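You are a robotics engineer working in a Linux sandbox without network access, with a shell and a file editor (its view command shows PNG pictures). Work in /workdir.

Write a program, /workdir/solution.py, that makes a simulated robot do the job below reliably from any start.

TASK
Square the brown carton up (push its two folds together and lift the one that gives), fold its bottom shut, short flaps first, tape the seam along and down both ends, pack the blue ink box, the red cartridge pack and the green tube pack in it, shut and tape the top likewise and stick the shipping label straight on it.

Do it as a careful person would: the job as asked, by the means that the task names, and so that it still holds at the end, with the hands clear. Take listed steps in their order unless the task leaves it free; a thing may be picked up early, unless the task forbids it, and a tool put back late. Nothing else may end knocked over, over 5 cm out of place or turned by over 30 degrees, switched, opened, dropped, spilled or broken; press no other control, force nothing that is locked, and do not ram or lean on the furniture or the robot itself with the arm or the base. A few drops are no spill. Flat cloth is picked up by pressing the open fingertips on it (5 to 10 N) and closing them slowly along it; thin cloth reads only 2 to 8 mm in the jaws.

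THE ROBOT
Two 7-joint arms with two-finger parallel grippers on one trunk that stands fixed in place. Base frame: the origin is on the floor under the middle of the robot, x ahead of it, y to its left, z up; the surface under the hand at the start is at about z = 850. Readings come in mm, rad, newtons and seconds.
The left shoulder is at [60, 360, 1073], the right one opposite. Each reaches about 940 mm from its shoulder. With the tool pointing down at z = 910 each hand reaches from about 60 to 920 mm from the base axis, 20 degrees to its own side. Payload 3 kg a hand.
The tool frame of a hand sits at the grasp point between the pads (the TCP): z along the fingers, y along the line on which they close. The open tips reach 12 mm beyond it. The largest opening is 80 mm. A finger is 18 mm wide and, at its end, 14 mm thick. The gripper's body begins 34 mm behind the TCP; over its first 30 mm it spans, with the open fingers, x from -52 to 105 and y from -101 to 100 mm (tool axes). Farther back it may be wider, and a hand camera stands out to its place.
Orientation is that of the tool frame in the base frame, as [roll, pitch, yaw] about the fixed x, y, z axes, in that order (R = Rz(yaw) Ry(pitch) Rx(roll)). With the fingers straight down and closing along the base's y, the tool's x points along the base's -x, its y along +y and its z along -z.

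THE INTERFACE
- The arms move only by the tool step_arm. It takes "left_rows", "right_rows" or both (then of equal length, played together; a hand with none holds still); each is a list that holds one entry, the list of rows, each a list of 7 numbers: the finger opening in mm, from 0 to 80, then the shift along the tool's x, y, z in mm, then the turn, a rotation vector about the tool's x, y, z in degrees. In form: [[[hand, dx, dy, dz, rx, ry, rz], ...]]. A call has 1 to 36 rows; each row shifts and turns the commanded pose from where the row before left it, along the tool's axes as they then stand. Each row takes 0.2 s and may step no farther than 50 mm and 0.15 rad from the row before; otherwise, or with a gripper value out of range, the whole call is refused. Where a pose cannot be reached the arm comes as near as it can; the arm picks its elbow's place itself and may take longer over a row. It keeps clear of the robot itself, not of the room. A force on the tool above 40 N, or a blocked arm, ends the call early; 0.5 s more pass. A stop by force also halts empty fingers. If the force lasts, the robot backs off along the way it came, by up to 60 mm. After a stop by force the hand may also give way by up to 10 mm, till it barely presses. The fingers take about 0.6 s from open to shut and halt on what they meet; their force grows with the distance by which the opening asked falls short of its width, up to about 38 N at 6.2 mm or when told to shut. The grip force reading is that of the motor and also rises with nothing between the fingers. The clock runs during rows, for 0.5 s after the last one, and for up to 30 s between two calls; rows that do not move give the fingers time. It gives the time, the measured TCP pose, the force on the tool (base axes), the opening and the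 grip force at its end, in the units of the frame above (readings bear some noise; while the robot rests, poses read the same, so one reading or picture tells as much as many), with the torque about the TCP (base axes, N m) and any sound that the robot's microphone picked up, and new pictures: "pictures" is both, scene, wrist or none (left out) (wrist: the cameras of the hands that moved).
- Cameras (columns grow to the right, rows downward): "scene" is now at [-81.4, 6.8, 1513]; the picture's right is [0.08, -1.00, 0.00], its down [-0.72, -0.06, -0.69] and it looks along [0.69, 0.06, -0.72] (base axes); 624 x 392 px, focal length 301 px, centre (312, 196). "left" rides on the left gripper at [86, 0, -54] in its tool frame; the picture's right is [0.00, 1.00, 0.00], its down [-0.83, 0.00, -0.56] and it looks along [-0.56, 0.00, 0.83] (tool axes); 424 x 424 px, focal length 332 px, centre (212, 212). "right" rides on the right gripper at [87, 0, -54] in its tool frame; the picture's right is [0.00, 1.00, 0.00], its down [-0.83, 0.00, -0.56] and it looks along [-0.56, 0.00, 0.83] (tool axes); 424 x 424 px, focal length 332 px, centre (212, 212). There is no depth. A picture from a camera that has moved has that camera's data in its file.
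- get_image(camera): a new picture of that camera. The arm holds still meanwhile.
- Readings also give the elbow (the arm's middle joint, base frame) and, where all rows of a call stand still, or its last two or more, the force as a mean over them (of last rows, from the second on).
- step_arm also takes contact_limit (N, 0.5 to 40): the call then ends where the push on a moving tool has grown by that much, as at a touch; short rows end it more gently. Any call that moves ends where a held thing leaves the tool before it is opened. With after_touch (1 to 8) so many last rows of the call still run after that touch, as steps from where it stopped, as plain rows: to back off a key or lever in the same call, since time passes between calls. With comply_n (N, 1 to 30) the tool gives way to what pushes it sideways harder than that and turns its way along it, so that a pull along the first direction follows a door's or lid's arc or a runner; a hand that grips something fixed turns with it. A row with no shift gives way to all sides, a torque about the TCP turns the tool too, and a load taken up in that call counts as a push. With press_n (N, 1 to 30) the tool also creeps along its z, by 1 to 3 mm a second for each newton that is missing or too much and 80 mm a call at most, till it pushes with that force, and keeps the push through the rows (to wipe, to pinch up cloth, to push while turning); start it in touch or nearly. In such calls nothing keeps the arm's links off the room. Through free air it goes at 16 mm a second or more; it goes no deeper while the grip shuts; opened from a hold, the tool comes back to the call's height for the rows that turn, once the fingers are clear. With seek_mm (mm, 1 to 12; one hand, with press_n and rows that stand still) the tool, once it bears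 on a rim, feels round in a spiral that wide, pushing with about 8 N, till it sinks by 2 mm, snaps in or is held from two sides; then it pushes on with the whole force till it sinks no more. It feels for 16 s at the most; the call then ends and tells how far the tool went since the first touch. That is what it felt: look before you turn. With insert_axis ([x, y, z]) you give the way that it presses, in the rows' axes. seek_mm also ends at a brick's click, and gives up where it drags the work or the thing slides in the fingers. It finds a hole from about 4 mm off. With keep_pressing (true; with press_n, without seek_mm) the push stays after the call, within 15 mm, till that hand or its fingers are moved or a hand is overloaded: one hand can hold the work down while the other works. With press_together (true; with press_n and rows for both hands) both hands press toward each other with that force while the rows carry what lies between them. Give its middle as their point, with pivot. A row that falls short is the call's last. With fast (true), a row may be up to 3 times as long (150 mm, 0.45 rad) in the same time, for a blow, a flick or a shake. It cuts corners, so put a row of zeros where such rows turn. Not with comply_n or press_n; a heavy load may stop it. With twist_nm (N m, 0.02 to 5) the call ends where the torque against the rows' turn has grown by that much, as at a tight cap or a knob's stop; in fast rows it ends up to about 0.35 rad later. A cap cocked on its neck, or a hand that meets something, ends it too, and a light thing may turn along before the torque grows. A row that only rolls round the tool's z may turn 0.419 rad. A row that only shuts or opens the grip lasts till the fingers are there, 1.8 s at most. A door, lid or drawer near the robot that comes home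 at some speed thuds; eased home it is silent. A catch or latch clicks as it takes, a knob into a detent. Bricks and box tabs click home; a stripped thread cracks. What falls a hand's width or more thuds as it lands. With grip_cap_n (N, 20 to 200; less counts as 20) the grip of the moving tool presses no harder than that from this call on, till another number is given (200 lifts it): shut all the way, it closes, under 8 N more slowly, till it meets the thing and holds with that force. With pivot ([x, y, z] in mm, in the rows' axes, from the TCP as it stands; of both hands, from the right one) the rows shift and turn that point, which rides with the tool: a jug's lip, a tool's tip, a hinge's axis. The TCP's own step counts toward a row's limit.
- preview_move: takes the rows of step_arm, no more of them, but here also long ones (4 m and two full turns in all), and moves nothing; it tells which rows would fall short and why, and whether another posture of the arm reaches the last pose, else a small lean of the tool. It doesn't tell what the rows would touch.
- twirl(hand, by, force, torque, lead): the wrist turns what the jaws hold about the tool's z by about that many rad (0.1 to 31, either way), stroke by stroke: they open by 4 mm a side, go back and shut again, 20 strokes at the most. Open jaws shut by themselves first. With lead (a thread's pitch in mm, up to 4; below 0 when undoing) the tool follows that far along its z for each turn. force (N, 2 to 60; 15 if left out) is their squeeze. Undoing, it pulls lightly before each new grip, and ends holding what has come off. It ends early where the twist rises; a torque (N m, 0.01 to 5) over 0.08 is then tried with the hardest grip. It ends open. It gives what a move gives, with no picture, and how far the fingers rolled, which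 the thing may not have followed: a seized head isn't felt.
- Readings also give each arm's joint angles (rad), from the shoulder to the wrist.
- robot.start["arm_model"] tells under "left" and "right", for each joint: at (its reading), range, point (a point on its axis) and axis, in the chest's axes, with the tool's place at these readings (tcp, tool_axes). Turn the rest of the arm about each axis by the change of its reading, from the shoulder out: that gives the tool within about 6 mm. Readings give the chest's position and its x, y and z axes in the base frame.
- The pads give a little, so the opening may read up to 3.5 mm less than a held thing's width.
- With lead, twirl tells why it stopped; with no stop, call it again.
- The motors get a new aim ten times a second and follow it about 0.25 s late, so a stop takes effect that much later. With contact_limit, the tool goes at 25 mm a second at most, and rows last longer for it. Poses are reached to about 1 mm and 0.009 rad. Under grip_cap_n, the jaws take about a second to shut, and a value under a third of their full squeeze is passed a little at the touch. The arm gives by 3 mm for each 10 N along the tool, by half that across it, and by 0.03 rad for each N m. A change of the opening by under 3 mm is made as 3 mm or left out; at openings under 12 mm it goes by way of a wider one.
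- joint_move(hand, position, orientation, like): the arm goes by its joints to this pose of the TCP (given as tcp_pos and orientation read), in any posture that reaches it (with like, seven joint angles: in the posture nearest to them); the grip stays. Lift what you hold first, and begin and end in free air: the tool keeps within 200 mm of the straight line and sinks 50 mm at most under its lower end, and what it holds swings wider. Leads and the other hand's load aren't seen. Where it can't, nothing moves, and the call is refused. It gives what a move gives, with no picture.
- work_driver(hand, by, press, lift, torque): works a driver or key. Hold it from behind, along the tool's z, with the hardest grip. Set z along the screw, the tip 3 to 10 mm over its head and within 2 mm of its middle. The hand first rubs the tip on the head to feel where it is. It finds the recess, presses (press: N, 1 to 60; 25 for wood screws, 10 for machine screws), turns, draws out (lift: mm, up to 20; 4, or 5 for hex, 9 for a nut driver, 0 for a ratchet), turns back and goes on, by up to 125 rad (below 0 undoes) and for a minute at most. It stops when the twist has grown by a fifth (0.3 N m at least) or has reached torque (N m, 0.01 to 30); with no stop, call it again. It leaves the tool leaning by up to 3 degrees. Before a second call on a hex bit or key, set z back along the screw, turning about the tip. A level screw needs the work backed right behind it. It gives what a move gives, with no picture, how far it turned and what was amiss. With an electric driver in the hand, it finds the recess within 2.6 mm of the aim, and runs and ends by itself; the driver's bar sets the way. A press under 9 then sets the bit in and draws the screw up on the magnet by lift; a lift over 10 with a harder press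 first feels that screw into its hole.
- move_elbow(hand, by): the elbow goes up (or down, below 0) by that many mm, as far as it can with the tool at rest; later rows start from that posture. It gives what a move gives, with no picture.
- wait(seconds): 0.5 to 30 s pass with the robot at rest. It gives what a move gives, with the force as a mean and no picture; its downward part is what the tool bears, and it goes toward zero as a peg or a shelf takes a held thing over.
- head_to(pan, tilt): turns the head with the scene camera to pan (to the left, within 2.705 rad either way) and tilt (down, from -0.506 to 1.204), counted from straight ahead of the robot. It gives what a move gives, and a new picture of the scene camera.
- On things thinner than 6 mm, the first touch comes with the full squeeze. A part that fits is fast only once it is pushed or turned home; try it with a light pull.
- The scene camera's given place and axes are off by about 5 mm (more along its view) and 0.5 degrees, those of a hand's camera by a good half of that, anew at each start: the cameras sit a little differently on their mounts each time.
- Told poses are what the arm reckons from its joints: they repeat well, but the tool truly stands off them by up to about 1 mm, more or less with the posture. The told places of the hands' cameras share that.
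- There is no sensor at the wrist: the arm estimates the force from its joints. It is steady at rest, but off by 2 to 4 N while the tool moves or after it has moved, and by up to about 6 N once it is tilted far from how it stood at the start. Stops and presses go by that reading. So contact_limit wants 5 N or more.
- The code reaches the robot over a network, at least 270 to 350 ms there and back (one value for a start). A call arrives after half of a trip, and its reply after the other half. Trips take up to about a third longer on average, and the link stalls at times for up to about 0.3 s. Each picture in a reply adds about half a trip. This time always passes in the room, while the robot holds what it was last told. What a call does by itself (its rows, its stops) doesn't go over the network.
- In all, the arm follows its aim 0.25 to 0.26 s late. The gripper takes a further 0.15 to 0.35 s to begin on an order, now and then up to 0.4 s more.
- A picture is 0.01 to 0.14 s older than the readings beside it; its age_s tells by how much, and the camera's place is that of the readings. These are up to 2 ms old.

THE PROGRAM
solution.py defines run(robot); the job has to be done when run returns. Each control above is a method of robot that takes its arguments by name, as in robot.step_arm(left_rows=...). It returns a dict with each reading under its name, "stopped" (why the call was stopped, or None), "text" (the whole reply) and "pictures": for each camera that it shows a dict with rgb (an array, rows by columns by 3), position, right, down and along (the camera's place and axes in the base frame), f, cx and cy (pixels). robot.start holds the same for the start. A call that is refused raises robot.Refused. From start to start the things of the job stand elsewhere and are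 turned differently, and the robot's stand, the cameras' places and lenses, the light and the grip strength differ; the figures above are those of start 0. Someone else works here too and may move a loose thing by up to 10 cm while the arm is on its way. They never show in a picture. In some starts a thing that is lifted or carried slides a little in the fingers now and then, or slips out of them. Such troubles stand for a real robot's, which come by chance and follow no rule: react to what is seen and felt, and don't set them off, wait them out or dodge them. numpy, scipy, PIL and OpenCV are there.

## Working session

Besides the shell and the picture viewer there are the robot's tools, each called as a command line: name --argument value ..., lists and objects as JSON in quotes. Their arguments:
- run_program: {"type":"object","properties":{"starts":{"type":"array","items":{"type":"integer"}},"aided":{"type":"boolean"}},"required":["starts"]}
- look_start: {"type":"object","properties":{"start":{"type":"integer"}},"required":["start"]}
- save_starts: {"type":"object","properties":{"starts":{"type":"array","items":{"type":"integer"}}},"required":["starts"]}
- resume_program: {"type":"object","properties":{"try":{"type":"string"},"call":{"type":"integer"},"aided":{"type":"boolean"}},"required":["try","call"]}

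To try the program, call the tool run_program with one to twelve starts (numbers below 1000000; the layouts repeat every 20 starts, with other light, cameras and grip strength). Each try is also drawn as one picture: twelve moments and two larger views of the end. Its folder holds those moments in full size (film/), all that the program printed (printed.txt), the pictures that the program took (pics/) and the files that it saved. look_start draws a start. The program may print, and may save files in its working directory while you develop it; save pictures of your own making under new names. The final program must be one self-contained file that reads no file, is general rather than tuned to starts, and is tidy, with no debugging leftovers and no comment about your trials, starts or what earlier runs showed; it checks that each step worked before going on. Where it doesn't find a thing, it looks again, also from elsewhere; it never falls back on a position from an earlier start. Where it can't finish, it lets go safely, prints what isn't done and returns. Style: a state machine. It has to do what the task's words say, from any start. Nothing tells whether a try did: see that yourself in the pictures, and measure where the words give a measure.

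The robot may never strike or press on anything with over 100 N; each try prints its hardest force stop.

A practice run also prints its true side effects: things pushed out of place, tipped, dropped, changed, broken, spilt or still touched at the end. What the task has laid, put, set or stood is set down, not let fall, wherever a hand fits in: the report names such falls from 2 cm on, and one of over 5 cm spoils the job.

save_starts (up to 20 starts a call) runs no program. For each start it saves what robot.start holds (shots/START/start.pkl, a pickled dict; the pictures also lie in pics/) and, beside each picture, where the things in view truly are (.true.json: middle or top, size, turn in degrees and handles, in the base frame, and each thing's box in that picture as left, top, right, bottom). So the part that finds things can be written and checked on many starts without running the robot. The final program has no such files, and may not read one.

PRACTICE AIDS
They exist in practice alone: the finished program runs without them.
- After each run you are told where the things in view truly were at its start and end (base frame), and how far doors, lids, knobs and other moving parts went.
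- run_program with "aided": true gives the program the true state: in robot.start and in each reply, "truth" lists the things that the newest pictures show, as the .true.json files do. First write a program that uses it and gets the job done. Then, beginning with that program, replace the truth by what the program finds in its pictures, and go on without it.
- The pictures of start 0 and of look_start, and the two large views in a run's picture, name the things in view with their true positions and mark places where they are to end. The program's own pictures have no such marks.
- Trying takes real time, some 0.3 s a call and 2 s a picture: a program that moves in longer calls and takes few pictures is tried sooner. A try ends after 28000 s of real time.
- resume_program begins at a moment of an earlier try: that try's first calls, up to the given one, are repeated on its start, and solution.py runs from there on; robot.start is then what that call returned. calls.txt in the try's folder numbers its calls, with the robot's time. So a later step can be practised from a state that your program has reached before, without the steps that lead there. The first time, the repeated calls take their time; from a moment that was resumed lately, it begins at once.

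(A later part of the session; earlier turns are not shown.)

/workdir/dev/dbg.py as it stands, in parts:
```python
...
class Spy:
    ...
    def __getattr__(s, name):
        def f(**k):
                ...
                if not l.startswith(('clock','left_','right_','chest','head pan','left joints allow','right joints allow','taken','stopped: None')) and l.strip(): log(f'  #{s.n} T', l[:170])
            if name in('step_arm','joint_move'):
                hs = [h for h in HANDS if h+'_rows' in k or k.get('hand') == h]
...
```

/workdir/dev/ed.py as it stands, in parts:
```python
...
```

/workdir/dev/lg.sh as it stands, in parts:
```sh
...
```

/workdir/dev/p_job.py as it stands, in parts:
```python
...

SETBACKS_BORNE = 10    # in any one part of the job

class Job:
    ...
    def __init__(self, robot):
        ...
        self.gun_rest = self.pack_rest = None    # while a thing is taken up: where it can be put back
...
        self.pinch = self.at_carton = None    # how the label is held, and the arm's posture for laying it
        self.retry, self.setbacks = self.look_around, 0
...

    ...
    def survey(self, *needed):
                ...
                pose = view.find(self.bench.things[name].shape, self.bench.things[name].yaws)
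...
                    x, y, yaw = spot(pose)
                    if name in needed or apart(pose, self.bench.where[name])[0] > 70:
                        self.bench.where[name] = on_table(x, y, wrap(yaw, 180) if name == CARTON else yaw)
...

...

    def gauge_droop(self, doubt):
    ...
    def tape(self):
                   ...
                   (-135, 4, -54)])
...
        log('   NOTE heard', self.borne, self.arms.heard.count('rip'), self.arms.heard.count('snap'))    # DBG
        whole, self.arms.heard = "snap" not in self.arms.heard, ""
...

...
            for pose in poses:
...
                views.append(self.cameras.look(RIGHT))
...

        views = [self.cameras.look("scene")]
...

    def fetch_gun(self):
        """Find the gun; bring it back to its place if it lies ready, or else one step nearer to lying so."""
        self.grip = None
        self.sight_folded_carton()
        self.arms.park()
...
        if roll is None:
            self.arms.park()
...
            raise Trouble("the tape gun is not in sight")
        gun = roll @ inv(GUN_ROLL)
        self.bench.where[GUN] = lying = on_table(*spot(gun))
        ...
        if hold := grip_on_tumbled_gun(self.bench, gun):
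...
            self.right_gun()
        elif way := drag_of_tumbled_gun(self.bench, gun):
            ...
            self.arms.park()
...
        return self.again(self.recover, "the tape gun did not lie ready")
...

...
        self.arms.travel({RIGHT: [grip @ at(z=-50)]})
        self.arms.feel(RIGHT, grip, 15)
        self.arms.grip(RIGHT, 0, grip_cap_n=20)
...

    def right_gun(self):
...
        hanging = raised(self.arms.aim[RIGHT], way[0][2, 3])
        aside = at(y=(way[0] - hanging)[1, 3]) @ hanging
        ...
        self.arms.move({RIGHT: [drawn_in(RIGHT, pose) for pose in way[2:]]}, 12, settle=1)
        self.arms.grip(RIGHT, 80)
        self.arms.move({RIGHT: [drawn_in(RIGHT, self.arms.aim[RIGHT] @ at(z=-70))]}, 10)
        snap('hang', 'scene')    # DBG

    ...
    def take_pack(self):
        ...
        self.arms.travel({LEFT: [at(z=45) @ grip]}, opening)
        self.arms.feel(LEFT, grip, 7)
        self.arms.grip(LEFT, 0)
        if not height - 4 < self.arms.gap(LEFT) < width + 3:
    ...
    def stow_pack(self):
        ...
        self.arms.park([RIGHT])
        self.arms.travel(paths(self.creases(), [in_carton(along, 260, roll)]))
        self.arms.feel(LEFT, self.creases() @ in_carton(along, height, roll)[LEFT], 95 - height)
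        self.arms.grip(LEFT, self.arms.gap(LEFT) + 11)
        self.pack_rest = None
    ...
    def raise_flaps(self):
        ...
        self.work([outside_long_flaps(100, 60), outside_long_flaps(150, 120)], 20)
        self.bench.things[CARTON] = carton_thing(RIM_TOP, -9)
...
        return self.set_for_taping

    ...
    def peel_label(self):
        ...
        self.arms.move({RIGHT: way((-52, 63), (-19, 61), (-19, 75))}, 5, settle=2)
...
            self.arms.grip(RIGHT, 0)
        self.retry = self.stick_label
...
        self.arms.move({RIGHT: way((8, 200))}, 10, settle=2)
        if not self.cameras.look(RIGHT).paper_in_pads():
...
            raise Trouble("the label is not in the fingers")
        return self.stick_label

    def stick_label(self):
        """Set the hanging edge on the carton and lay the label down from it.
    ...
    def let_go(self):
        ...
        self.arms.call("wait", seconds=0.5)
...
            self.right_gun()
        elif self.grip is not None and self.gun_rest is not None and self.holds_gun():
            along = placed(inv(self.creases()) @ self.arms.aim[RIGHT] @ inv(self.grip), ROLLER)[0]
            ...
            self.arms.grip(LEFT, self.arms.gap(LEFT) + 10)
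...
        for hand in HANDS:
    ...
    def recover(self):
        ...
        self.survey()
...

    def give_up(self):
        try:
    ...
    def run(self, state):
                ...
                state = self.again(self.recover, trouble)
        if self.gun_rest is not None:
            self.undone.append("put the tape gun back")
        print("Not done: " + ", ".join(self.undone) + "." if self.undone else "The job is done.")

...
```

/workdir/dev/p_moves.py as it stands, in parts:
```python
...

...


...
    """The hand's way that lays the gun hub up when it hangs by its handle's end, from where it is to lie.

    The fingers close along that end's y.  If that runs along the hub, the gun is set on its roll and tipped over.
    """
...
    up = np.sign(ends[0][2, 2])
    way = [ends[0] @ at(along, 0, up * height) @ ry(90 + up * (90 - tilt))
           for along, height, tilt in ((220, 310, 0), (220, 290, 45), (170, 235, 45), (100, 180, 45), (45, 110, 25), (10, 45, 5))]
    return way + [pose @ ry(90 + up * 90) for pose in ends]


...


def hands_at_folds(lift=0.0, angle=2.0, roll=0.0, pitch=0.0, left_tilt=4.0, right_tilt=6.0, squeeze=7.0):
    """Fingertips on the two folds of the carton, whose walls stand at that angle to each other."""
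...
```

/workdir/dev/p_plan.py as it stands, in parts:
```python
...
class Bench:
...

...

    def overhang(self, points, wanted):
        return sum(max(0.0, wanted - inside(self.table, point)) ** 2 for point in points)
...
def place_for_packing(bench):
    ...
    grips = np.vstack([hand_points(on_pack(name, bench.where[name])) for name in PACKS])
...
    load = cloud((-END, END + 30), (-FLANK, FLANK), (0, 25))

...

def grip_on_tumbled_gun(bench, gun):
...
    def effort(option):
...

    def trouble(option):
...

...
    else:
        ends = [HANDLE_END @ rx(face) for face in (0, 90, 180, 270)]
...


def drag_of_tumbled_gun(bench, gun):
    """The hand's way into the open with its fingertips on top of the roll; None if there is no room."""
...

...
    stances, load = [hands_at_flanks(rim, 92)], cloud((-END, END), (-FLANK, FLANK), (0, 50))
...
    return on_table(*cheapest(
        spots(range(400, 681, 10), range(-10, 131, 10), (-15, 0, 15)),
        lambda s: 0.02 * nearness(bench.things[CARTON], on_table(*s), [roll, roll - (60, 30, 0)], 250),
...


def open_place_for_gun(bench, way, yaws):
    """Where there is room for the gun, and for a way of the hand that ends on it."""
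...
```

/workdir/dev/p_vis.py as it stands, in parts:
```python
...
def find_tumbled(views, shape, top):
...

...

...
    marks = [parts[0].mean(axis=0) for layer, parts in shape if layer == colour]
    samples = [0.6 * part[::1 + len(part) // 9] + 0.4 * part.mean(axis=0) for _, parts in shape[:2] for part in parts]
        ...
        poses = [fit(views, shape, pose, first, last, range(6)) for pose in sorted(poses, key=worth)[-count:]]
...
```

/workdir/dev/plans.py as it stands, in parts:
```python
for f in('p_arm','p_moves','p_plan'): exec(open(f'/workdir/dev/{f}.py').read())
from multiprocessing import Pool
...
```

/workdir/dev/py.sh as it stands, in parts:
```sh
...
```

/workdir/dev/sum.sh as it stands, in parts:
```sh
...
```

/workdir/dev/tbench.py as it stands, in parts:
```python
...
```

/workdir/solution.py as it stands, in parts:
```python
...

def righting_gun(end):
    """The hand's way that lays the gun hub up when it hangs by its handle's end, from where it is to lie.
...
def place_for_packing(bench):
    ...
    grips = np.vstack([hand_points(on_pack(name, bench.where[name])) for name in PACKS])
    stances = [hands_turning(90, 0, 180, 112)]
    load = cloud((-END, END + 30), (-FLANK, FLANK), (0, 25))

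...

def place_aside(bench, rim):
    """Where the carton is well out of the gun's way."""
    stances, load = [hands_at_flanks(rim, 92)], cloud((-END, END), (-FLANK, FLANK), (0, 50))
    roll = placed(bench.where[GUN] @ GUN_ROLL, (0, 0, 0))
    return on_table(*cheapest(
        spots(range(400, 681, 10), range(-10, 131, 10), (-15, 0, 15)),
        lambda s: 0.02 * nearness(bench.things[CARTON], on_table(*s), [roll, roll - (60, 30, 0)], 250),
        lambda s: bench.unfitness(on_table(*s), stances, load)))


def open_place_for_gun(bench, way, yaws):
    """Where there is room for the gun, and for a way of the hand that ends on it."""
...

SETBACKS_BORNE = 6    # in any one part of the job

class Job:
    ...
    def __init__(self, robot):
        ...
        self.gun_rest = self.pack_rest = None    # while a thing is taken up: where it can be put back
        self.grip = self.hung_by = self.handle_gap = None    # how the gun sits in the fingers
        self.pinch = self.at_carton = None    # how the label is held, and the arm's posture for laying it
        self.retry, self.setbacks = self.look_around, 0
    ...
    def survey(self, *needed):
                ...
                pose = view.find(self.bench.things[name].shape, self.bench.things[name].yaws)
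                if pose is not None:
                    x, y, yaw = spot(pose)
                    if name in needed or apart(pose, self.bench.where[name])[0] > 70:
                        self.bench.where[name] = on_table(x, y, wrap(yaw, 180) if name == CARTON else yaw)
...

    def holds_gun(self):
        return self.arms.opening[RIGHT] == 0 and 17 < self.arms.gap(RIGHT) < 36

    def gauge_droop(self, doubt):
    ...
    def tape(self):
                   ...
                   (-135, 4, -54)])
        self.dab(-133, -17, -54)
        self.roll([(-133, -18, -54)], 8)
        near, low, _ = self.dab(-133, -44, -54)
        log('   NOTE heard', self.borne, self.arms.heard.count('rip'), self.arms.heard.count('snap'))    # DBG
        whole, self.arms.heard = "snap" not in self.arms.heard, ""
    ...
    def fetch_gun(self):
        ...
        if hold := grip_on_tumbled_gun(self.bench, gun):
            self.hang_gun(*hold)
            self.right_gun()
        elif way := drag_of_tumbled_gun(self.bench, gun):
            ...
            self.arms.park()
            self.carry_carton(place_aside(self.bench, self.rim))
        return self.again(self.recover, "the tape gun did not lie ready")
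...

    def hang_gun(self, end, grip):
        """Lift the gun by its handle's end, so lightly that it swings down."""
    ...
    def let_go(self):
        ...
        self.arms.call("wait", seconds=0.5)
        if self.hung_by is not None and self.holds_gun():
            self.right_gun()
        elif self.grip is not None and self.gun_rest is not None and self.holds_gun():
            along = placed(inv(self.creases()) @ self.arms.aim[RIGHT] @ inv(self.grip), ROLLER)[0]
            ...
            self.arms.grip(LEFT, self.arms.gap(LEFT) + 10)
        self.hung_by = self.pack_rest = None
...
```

```bash
cd /workdir; cat > /tmp/e.py <<'E'
import sys; sys.path.insert(0,'/workdir/dev')
from ed import edit
edit('p_moves.py',
(('def righting_gun(end):','def hands_at_folds'),'''def on_edge(roll):
    """The gun on the edge of its roll, from where it would lie if it tipped over."""
    return at(z=29 * cos(roll) - 79 * sin(roll) + 5) @ rx(roll) @ at(z=-29)


def righting_by_handle(end):
    """The hand's way that lays the gun hub up when it hangs by its handle's end, from where it is to lie.

    The fingers close along that end's y.  If that runs along the hub, the gun is set on its roll and tipped over.
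    """
    ends = [on_edge(roll) @ end for roll in ((-90, -70, -45) if abs(end[2, 1]) > 0.5 else (0,))]
    up = np.sign(ends[0][2, 2])
    way = [ends[0] @ at(along, 0, up * height) @ ry(90 + up * (90 - tilt))
           for along, height, tilt in ((220, 310, 0), (220, 290, 45), (170, 235, 45), (100, 180, 45), (45, 110, 25), (10, 45, 5))]
    return way + [pose @ ry(90 + up * 90) for pose in ends]


def righting_by_roll(grip):
    """The hand's way that tips the gun over, hub up, when it is held across its roll."""
    return [at(z=lift) @ on_edge(roll) @ grip for lift, roll in ((120, -90), (30, -90), (0, -70), (0, -45))]


'''))
edit('p_plan.py',
(('def grip_on_tumbled_gun','def drag_of_tumbled_gun'),'''def grip_on_tumbled_gun(bench, gun):
    """The hand's pose on the handle's end or on the upright roll, and its way for righting the gun; None without room."""
    def effort(option):
        return awkwardness(option[0]) + 800 * (1 + option[0][2, 2]) ** 2

    def trouble(option):
        body = placed(inv(gun) @ option[0], HAND_BODY)
        return hindrance(bench, option[0], 80) + nearness(THINGS[GUN], at(), body[body[:, 2] > -5], 8)

    if gun[2, 1] < -0.8:
        grips = [GUN_ROLL @ rz(angle) @ at(y=-32) @ rx(-90) @ rz(side) for angle in range(-50, 1, 10) for side in (90, -90)]
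        options = [(gun @ grip, righting_by_roll(grip)) for grip in grips]
    else:
        ends = [HANDLE_END @ rx(face) for face in (0, 90, 180, 270)]
        options = [(gun @ end @ ry(angle) @ at(z=-2), righting_by_handle(end)) for end in ends for angle in range(-15, 196, 15)]
    best = cheapest(options, effort, trouble)
    log('   NOTE grip', len(best[1]), best[0][:3, 3], best[0][:3, 2], round(twist(RIGHT, best[0])), round(effort(best)), round(trouble(best)))    # DBG
    return best if awkwardness(best[0]) + trouble(best) < 300 else None


'''),
('''lambda s: bench.unfitness(on_table(*s), stances, load)))


def open_place''','''lambda s: 10 * bench.unfitness(on_table(*s), stances, load)))


def open_place'''),
('''    stances = [hands_turning(90, 0, 180, 112)]
''','''    stances = [hands_turning(90, 0, 180, 112), in_carton(16, 260 + RIM_TOP)]
'''))
edit('p_job.py',
('SETBACKS_BORNE = 6 ','SETBACKS_BORNE = 10 '),
('''        self.grip = self.hung_by = self.handle_gap = None    # how the gun sits in the fingers
''','''        self.grip = self.handle_gap = None    # how the gun sits in the fingers
        self.righting = None    # the way to lay a tumbled gun that is in the fingers
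'''),
('''                if pose is not None:
                    x, y, yaw = spot(pose)
''','''                if pose is not None and not self.bench.on_leaflet(name, pose):
                    x, y, yaw = spot(pose)
'''),
('''        self.dab(-133, -17, -54)
        self.roll([(-133, -18, -54)], 8)
        near, low, _ = self.dab(-133, -44, -54)
''','''        self.dab(-133, -17, -63)
        self.roll([(-133, -18, -63)], 8)
        near, low, _ = self.dab(-133, -44, -63)
'''),
(('    def fetch_gun(self):','        gun = roll @ inv(GUN_ROLL)'),'''    def seek_gun(self):
        """The pose of the gun's roll, found from afar and then from close by; None if it does not show."""
        def look_from(poses):
            for pose in poses:
                self.arms.travel({RIGHT: [leaned(RIGHT, pose, 200)]}, 80)
                views.append(self.cameras.look(RIGHT))
            return find_tumbled(views, TUMBLED_GUN, TABLE + self.rim + 100)

        views = [self.cameras.look("scene")]
        handle = TUMBLED_GUN[0][1]
        x, y, _ = placed(look_from(OVERLOOKS), (-50, -10, 0)).clip((380, -600, 0), (820, 120, 0))
        roll = look_from(at(x, y, 1170) @ rz(bearing((x - 60, y + 360)) + turn) @ at(-110) @ DOWN for turn in (45, -45))
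        return roll if sum(view.share("gun", handle, roll) > 0.35 for view in views) > 1 else None

    def fetch_gun(self):
        """Find the gun; bring it back to its place if it lies ready, or else one step nearer to lying so."""
        self.grip = None
        self.sight_folded_carton()
        self.arms.park()
        roll = self.seek_gun()
        if roll is None:
            self.arms.park()
            self.carry_carton(place_aside(self.bench, self.rim, self.creases()))
            raise Trouble("the tape gun is not in sight")
'''),
('self.carry_carton(place_aside(self.bench, self.rim))','self.carry_carton(place_aside(self.bench, self.rim, roll))'),
(('    def hang_gun(self','        hanging = raised('),'''    def lift_gun(self, grip, righting):
        """Lift the gun so lightly that it swings down if it is held by its handle."""
        self.arms.travel({RIGHT: [grip @ at(z=-50)]})
        self.arms.feel(RIGHT, grip, 15)
        self.arms.grip(RIGHT, 0, grip_cap_n=20)
        if not self.holds_gun(62):
            raise Trouble("the tape gun is not in the fingers")
        self.righting = righting
        upright = at(*grip[:2, 3], TABLE + righting[0][2, 3]) @ lean(bearing(-grip[:, 0]), 0)
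        self.arms.move({RIGHT: [drawn_in(RIGHT, pose) for pose in (at(z=30) @ grip, leaned(RIGHT, upright))]}, 15)

    def right_gun(self):
        """Lay the lifted gun hub up in the open."""
        way = list(open_place_for_gun(self.bench, [*self.righting, DEEP_GRIP], range(0, 360, 15)) @ np.array(self.righting))
'''),
('''            self.hang_gun(*hold)
''','''            self.lift_gun(*hold)
'''),
('''        self.arms.grip(RIGHT, 80)
        self.arms.move({RIGHT: [drawn_in(RIGHT, self.arms.aim[RIGHT] @ at(z=-70))]}, 10)
''','''        self.arms.grip(RIGHT, 80)
        self.arms.move({RIGHT: [drawn_in(RIGHT, self.arms.aim[RIGHT] @ at(z=-70))]}, 10)
'''),
('''    def holds_gun(self):
        return self.arms.opening[RIGHT] == 0 and 17 < self.arms.gap(RIGHT) < 36
''','''    def holds_gun(self, widest=36):
        return self.arms.opening[RIGHT] == 0 and 17 < self.arms.gap(RIGHT) < widest
'''),
('''        if self.hung_by is not None and self.holds_gun():
            self.right_gun()
''','''        if self.righting is not None and self.holds_gun(62):
            self.right_gun()
'''),
('self.hung_by = self.pack_rest = None','self.righting = self.pack_rest = None'),
(('        if self.gun_rest is not None and self.setbacks == SETBACKS_BORNE:','    def give_up'),'''        gun_astray = self.gun_rest is not None and self.retry == self.inspect_seam
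        return self.fetch_gun if gun_astray and self.setbacks < SETBACKS_BORNE else self.retry

'''),
('''        print("Not done: "''','''        if self.gun_rest is not None:
            self.undone.append("put the tape gun back")
        print("Not done: "'''),
('''        self.bench.things[CARTON] = carton_thing(RIM_TOP, -9)
''','''        self.bench.things[CARTON] = carton_thing(RIM_TOP, -9)
        self.retry = self.set_for_taping
'''),
(('''        self.arms.grip(RIGHT, 0)
        self.arms.move({RIGHT: way((-14, 96)''','    def stick_label'),'''        with contextlib.suppress(Trouble):    # the jolt of the pads on thin paper may halt them
            self.arms.grip(RIGHT, 0)
        self.retry = self.stick_label
        self.arms.move({RIGHT: way((-19, 75), (-14, 96), (8, 140))}, 4)
        self.arms.move({RIGHT: way((8, 200))}, 10, settle=2)
        if not self.cameras.look(RIGHT).paper_in_pads():
            self.retry = self.peel_label
            raise Trouble("the label is not in the fingers")
        return self.stick_label

'''))
edit('p_plan.py',('''def place_aside(bench, rim):
    """Where the carton is well out of the gun's way."""
    stances, load = [hands_at_flanks(rim, 92)], cloud((-END, END), (-FLANK, FLANK), (0, 50))
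    roll = placed(bench.where[GUN] @ GUN_ROLL, (0, 0, 0))
''','''def place_aside(bench, rim, pose):
    """Where the carton is well away from a pose."""
    stances, load = [hands_at_flanks(rim, 92)], cloud((-END, END), (-FLANK, FLANK), (0, 50))
    roll = np.append(pose[:2, 3], TABLE)
'''),
('''    def overhang(self''','''    def on_leaflet(self, name, pose):
        """Whether what looks like a thing is only a part of the printed leaflet."""
        return name != LEAFLET and LEAFLET in self.where and nearness(THINGS[LEAFLET], self.where[LEAFLET], [pose[:3, 3]], 0) > 0

    def overhang(self'''))
edit('p_vis.py',('''    pose = max(poses, key=worth)
    return pose if sum(view.share(colour, marked, pose) > 0.35 for view in views) > 1 else None
''','''    return max(poses, key=worth)
'''),('''    colour, marked = shape[0]
''','''    colour = shape[0][0]
'''),('"""The pose of a shape that lies in any attitude between the table and that height, or None.','"""The likeliest pose of a shape that lies in any attitude between the table and that height.'))
E
python3 /tmp/e.py; cat > /tmp/a.py <<'E'
NOPLANS=1
exec(open('/workdir/dev/plans.py').read()); exec(open('/workdir/dev/tb.py').read())
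def log(*a): print(*a)
for run,stn,pic in (('082_start46',111,'123r'),('082_start46',132,'144r'),('079_start55',90,'102r'),('079_start55',152,'164r'),('082_start44',117,'129r'),('082_start55',131,'143r'),('082_start55',152,'164r'),('082_start50',304,'318r'),('082_start50',328,'342r'),('072_start43',0,'138r')):
    v=RV(run,pic); b=Bench(); b.where=v.p['where']; b.table=pickle.load(open(sorted(glob.glob(f'/workdir/runs/{run}/st*.st'))[-1],'rb'))[9]; b.things[CARTON]=carton_thing(v.p['rim'],51,90)
    g=true_gun(gtruth([v])); print(run,pic,g[2,:3],end='')
    h=grip_on_tumbled_gun(b,g)
    if h:
        t=time.time(); P=open_place_for_gun(b,[*h[1],DEEP_GRIP],range(0,360,15)); w=P@np.array(h[1])
        print('     ',spot(P),[round(awkwardness(p)) for p in w],[round(hindrance(b,p,80)) for p in w],w[0][:3,2],w[-1][:3,2],w[-1][:3,3],f'{time.time()-t:.0f}s')
E
dev/py.sh /tmp/a.py 2>&1 | sed 's/  */ /g'
```

```text
082_start46 123r [ 0.4 -0.9 0. ] NOTE grip 4 [ 725. -194. 932.9] [-0.3 0.2 -0.9] 6 5 169
 [ 452.1 -325. 30. ] [0, 0, 0, 0] [0, 0, 0, 0] [-0. 0. -1.] [-0.4 0.6 -0.7] [ 563.7 -266.3 936.3] 0s
082_start46 144r [ 0.4 -0.9 -0. ] NOTE grip 4 [ 615.7 -296.6 930.4] [-0.5 0.2 -0.9] 17 15 1
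 [ 452.1 -325. 30. ] [0, 0, 0, 0] [0, 0, 0, 0] [ 0.2 0.1 -1. ] [-0.2 0.7 -0.7] [ 558.7 -268.8 936. ] 0s
079_start55 102r [ 0.4 -0.9 -0. ] NOTE grip 4 [548.7 -97.2 930.6] [-0.5 0. -0.9] 19 16 1
 [ 466.4 -343.6 45. ] [0, 0, 0, 0] [0, 0, 0, 0] [ 0.1 0.1 -1. ] [-0.4 0.6 -0.7] [ 554.8 -261.7 936. ] 0s
079_start55 164r [ 0.3 -1. 0. ] NOTE grip 4 [ 556. -313.2 931.7] [-0.5 0. -0.9] 36 11 1
 [ 466.4 -343.6 45. ] [0, 0, 0, 0] [0, 0, 0, 0] [ 0.1 0.1 -1. ] [-0.4 0.6 -0.7] [ 554.8 -261.7 936. ] 0s
082_start44 129r [-0.4 -0.3 -0.9] NOTE grip 7 [ 956.3 -256.3 973.5] [ 0.7 0.1 -0.7] -7 260 441
082_start55 143r [ 0.1 0. -1. ]Traceback (most recent call last):
 File "/tmp/_run.py", line 8, in <module>
 h=grip_on_tumbled_gun(b,g)
 File "<string>", line 180, in grip_on_tumbled_gun
 File "<string>", line 49, in cheapest
 File "<string>", line 172, in trouble
 File "<string>", line 10, in nearness
 return umr_minimum(a, axis, None, out, keepdims, initial, where)
ValueError: zero-size array to reduction operation minimum which has no identity
```

```bash
cd /workdir; cat > /tmp/e.py <<'E'
import sys; sys.path.insert(0,'/workdir/dev')
from ed import edit
edit('p_plan.py',(('        body = placed(inv(gun) @ option[0]','    else:\n        ends = '),'''        from_roll = np.linalg.norm(placed(inv(gun @ GUN_ROLL) @ option[0], HAND_BODY), axis=1).min()
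        return hindrance(bench, option[0], 80) + max(0.0, 70 - from_roll) ** 2

    if abs(gun[2, 1]) > 0.8:
        up = np.sign(gun[2, 1])
        grips = [GUN_ROLL @ rz(angle) @ at(y=32 * up) @ rx(90 * up) @ rz(side) for angle in (0, -15, -30) for side in (90, -90)]
        options = [(gun @ grip, righting_by_roll(grip, up)) for grip in grips]
'''))
edit('p_moves.py',('29 * cos(roll) - 79 * sin(roll) + 5','29 * cos(roll) + max(-79 * sin(roll), 46 * sin(roll)) + 5'),
('"""The gun on the edge of its roll,','"""The gun on an edge,'),
('def righting_by_roll(grip):','def righting_by_roll(grip, up):'),
('on_edge(roll) @ grip for lift, roll in ((120, -90), (30, -90), (0, -70), (0, -45))','on_edge(up * roll) @ grip for lift, roll in ((120, 90), (30, 90), (0, 70), (0, 45))'))
E
python3 /tmp/e.py; dev/py.sh /tmp/a.py 2>&1 | sed 's/  */ /g' | tail -n +7
```

```text
079_start55 164r [ 0.3 -1. 0. ] NOTE grip 4 [ 550.9 -312.7 933.9] [-0.3 0. -1. ] 36 2 9
 [ 466.4 -343.6 45. ] [0, 0, 0, 0] [0, 0, 0, 0] [-0. 0. -1.] [-0.5 0.5 -0.7] [ 559. -258. 936.3] 0s
082_start44 129r [-0.4 -0.3 -0.9] NOTE grip 7 [ 956.3 -256.3 973.5] [ 0.7 0.1 -0.7] -7 260 126
082_start55 143r [ 0.1 0. -1. ] NOTE grip 7 [ 688.3 -339.3 870.6] [ 0.2 -0.1 -1. ] -75 0 1310
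082_start55 164r [ 0.1 -0. -1. ] NOTE grip 7 [ 632.4 -335.1 870.2] [-0.1 0. -1. ] -71 0 11
 [ 440. -280. 0.] [0, 0, 0, 0, 0, 0, 0] [0, 0, 0, 0, 0, 0, 0] [ 0. 0. -1.] [ 0. 0. -1.] [ 398. -280. 884.] 1s
Traceback (most recent call last):
 File "/tmp/_run.py", line 7, in <module>
 g=true_gun(gtruth([v])); print(run,pic,g[2,:3],end='')
 File "<string>", line 26, in true_gun
TypeError: 'NoneType' object is not subscriptable
```

```bash
cd /workdir; cat > /tmp/e.py <<'E'
import sys; sys.path.insert(0,'/workdir/dev')
from ed import edit
edit('p_job.py',('''        self.arms.feel(LEFT, grip, 7)
''','''        self.arms.lift_elbow(LEFT)
        self.arms.feel(LEFT, grip, 7)
'''),
('''        self.arms.travel(paths(self.creases(), [in_carton(along, 260, roll)]))
''','''        self.arms.travel(paths(self.creases(), [in_carton(along, 260, roll)]))
        self.arms.lift_elbow(LEFT)
'''))
E
python3 /tmp/e.py; sed -i "s/if name in('step_arm','joint_move'):/if name in('step_arm','joint_move','move_elbow'):/; s/g{o\[h+'_finger_gap'\]}\" for h in hs))/g{o[h+'_finger_gap']} e{o[h+'_elbow'][2]:.0f}\" for h in hs))/" dev/dbg.py; dev/build.py resume=082_start46:111 stop=inspect_seam:1
```

```text
1836 lines
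```

resume_program --try "082_start46" --call 111 --aided true

```text
start 46: the program ran to its end; ended at 1104 s after 224 calls; force stops 1, the hardest at 40 N; side effects: none; picture: runs/083_start46/film.png
truly, at the start (base frame, mm): brown carton middle [536.0, -13.0, 852.0], turned -81.0 degrees; blue ink box middle [422.0, 240.0, 872.0], turned -62.0 degrees; brown carton inside top [489.0, -20.0, 928.0], turned -81.0 degrees; red cartridge pack middle [542.0, 350.0, 867.0], turned 86.0 degrees; green tube pack middle [742.0, 349.0, 863.0], turned 116.0 degrees; shipping label middle [609.0, -518.0, 925.0], turned -91.0 degrees; red tape gun middle [578.0, -366.0, 879.0], turned -3.0 degrees; brown carton back wall middle [559.0, -161.0, 861.0], turned to 178.0 degrees (shut 90.0, open 0.0); brown carton back top flap middle [649.0, -147.0, 861.0], turned to 0.0 degrees (shut 90.0, open 0.0); brown carton back bottom flap middle [469.0, -175.0, 861.0], turned to 0.0 degrees (shut 90.0, open 0.0); brown carton front top flap middle [626.0, 1.0, 852.0], turned to 0.0 degrees (shut 90.0, open 0.0); label feeder middle [635.0, -518.0, 887.0], turned -91.0 degrees; brown carton front bottom flap middle [446.0, -27.0, 852.0], turned to 0.0 degrees (shut 90.0, open 0.0); brown carton left wall middle [531.0, 22.0, 858.0], turned to 2.0 degrees (shut 90.0, open 0.0); brown carton left top flap middle [617.0, 35.0, 858.0], turned to 0.0 degrees (shut 90.0, open 0.0); brown carton left bottom flap middle [444.0, 8.0, 858.0], turned to 0.0 degrees (shut 90.0, open 0.0)
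truly, at the end (base frame, mm): brown carton middle [564.0, 87.0, 979.0], turned 173.0 degrees; blue ink box middle [504.0, 248.0, 872.0], turned -63.0 degrees; brown carton inside top [555.0, 11.0, 1026.0], turned 173.0 degrees; red cartridge pack middle [542.0, 350.0, 867.0], turned 86.0 degrees; green tube pack middle [742.0, 349.0, 863.0], turned 116.0 degrees; shipping label middle [609.0, -518.0, 925.0], turned -91.0 degrees; label feeder middle [635.0, -518.0, 887.0], turned -91.0 degrees; brown carton front bottom flap middle [559.0, 49.0, 1032.0], turned to 90.0 degrees (shut 90.0, open 0.0); brown carton back wall middle [544.0, -65.0, 979.0], turned to 90.7 degrees (shut 90.0, open 0.0); brown carton right bottom flap middle [481.0, 20.0, 1028.0], turned to 89.7 degrees (shut 90.0, open 0.0)
truly, parts that move: brown carton back wall turns from 90 (shut) to 0 (open) degrees: 178 at the start, 52.9 to 178 on the way, 90.7 at the end; brown carton back top flap turns from 90 (shut) to 0 (open) degrees: 0 at the start, -0.2 to 1.2 on the way, 0.8 at the end; brown carton back bottom flap turns from 90 (shut) to 0 (open) degrees: 0 at the start, 0 to 90.2 on the way, 89.9 at the end; brown carton front top flap turns from 90 (shut) to 0 (open) degrees: 0 at the start, 0 to 0.6 on the way, 0.5 at the end; brown carton front bottom flap turns from 90 (shut) to 0 (open) degrees: 0 at the start, 0 to 90.1 on the way, 90 at the end; brown carton left wall turns from 90 (shut) to 0 (open) degrees: 2 at the start, 2 to 127.1 on the way, 89.3 at the end; brown carton left top flap turns from 90 (shut) to 0 (open) degrees: 0 at the start, 0 to 0 on the way, 0 at the end; brown carton left bottom flap turns from 90 (shut) to 0 (open) degrees: 0 at the start, 0 to 89.9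 on the way, 89.7 at the end
Could not yet shut and tape its bottom: stopped in row 1 (right hand): the held thing left the tool; the commanded pose is now the measured one.
Could not yet shut and tape its bottom: stopped in row 1 (right hand): the held thing left the tool; the commanded pose is now the measured one.
Could not yet shut and tape its bottom: stopped in row 10 (right hand): the force on the tool changed by as much as was asked; the commanded pose now lies on the row's line, as far along as the tool got.
Could not yet shut and tape its bottom: stopped in row 1 (right hand): the held thing left the tool; the commanded pose is now the measured one.
Could not yet shut and tape its bottom: stopped in row 1 (right hand): the held thing left the tool; the commanded pose is now the measured one.
Could not yet shut and tape its bottom: stopped in row 3 (right hand): the held thing left the tool; the commanded pose is now the measured one.
Could not yet shut and tape its bottom: stopped in row 3 (right hand): the held thing left the tool; the commanded pose is now the measured one.
Could not yet shut and tape its bottom: stopped in row 10 (right hand): the force on the tool changed by as much as was asked; the commanded pose now lies on the row's line, as far along as the tool got.
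Could not yet shut and tape its bottom: stopped in row 9 (right hand): the force on the tool changed by as much as was asked; the commanded pose now lies on the row's line, as far along as the tool got.
```

```bash
cd /workdir; dev/sum.sh
```

```text
== 083_start46
 NOTE tumbled 127 [825.8 -247.1 881.3] [-0.8 0.4 0.4] [-0.5 -0.8 -0.1] [[826.0, -250.0, 882.0]]
 NOTE grip 4 [724.6 -193.2 934.1] [-0.2 0.3 -0.9] 5 5 9
 #129 T stopped in row 10 (right hand): the force on the tool changed by as much as was asked; the commanded pose now lies on the row's line, as far along as the tool got
 #130 T stopped in row 1 (right hand): the held thing left the tool; the commanded pose is now the measured one
TROUBLE fetch_gun stopped in row 1 (right hand): the held thing left the tool; the commanded pose is now the measured one
 #132 T stopped (right hand): the force on the tool passed its limit at 40 N (the readings are from after the stop); the commanded pose is now the measured one
 NOTE tumbled 152 [821.7 -247 881.1] [-0.8 0.5 0.4] [-0.5 -0.9 -0.1] [[822.0, -251.0, 882.0]]
 NOTE grip 4 [721.7 -191.2 934.2] [-0.3 0.2 -0.9] 5 4 9
 #154 T stopped in row 10 (right hand): the force on the tool changed by as much as was asked; the commanded pose now lies on the row's line, as far along as the tool got
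 #155 T stopped in row 1 (right hand): the held thing left the tool; the commanded pose is now the measured one
TROUBLE fetch_gun stopped in row 1 (right hand): the held thing left the tool; the commanded pose is now the measured one
 NOTE tumbled 177 [814.1 -245.1 880.2] [-0.8 0.5 0.4] [-0.5 -0.9 -0.1] [[814.0, -250.0, 882.0]]
 NOTE grip 4 [715.1 -187.7 933.4] [-0.3 0.2 -0.9] 4 4 9
 #179 T stopped in row 10 (right hand): the force on the tool changed by as much as was asked; the commanded pose now lies on the row's line, as far along as the tool got
TROUBLE fetch_gun stopped in row 10 (right hand): the force on the tool changed by as much as was asked; the commanded pose now lies on the row's line, as far along as 
 NOTE tumbled 201 [814 -246.8 881.9] [-0.8 0.5 0.4] [-0.5 -0.8 -0.1] [[815.0, -251.0, 882.0]]
 NOTE grip 4 [715.5 -188.6 935.2] [-0.3 0.2 -0.9] 3 4 9
 #203 T stopped in row 10 (right hand): the force on the tool changed by as much as was asked; the commanded pose now lies on the row's line, as far along as the tool got
 #204 T stopped in row 1 (right hand): the held thing left the tool; the commanded pose is now the measured one
TROUBLE fetch_gun stopped in row 1 (right hand): the held thing left the tool; the commanded pose is now the measured one
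 NOTE tumbled 226 [799.7 -246 881.2] [-0.8 0.5 0.4] [-0.6 -0.8 -0.1] [[802.0, -250.0, 882.0]]
 NOTE grip 4 [705.2 -182.3 935.4] [-0.3 0.3 -0.9] 0 5 9
 #228 T stopped in row 11 (right hand): the force on the tool changed by as much as was asked; the commanded pose now lies on the row's line, as far along as the tool got
 #229 T stopped in row 1 (right hand): the held thing left the tool; the commanded pose is now the measured one
TROUBLE fetch_gun stopped in row 1 (right hand): the held thing left the tool; the commanded pose is now the measured one
 NOTE tumbled 251 [789.8 -242.2 880.7] [-0.8 0.5 0.4] [-0.6 -0.8 -0.] [[790.0, -246.0, 882.0]]
 NOTE grip 4 [696.1 -176.8 934.3] [-0.3 0.3 -0.9] -2 4 9
 #253 T stopped in row 10 (right hand): the force on the tool changed by as much as was asked; the commanded pose now lies on the row's line, as far along as the tool got
 #255 T stopped in row 3 (right hand): the held thing left the tool; the commanded pose is now the measured one
TROUBLE fetch_gun stopped in row 3 (right hand): the held thing left the tool; the commanded pose is now the measured one
 NOTE tumbled 277 [784.8 -242.6 881.9] [-0.7 0.6 0.4] [-0.7 -0.7 -0.2] [[785.0, -245.0, 882.0]]
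 NOTE grip 4 [692.5 -175.1 935.5] [-0.1 0.4 -0.9] -6 9 9
 #279 T stopped in row 10 (right hand): the force on the tool changed by as much as was asked; the commanded pose now lies on the row's line, as far along as the tool got
 #281 T stopped in row 3 (right hand): the held thing left the tool; the commanded pose is now the measured one
TROUBLE fetch_gun stopped in row 3 (right hand): the held thing left the tool; the commanded pose is now the measured one
 NOTE tumbled 303 [781 -238.3 881.8] [-0.7 0.6 0.4] [-0.7 -0.7 -0.2] [[781.0, -242.0, 882.0]]
 NOTE grip 4 [689 -169.7 934.5] [-0.1 0.4 -0.9] -7 8 9
 #305 T stopped in row 10 (right hand): the force on the tool changed by as much as was asked; the commanded pose now lies on the row's line, as far along as the tool got
TROUBLE fetch_gun stopped in row 10 (right hand): the force on the tool changed by as much as was asked; the commanded pose now lies on the row's line, as far along as 
 NOTE tumbled 327 [780.7 -238.1 880.1] [-0.7 0.6 0.4] [-0.7 -0.7 -0.2] [[781.0, -242.0, 882.0]]
 NOTE grip 4 [689.2 -170.1 934.3] [-0.1 0.4 -0.9] -7 9 9
 #329 T stopped in row 9 (right hand): the force on the tool changed by as much as was asked; the commanded pose now lies on the row's line, as far along as the tool got
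TROUBLE fetch_gun stopped in row 9 (right hand): the force on the tool changed by as much as was asked; the commanded pose now lies on the row's line, as far along as t
END #335 t1104
```

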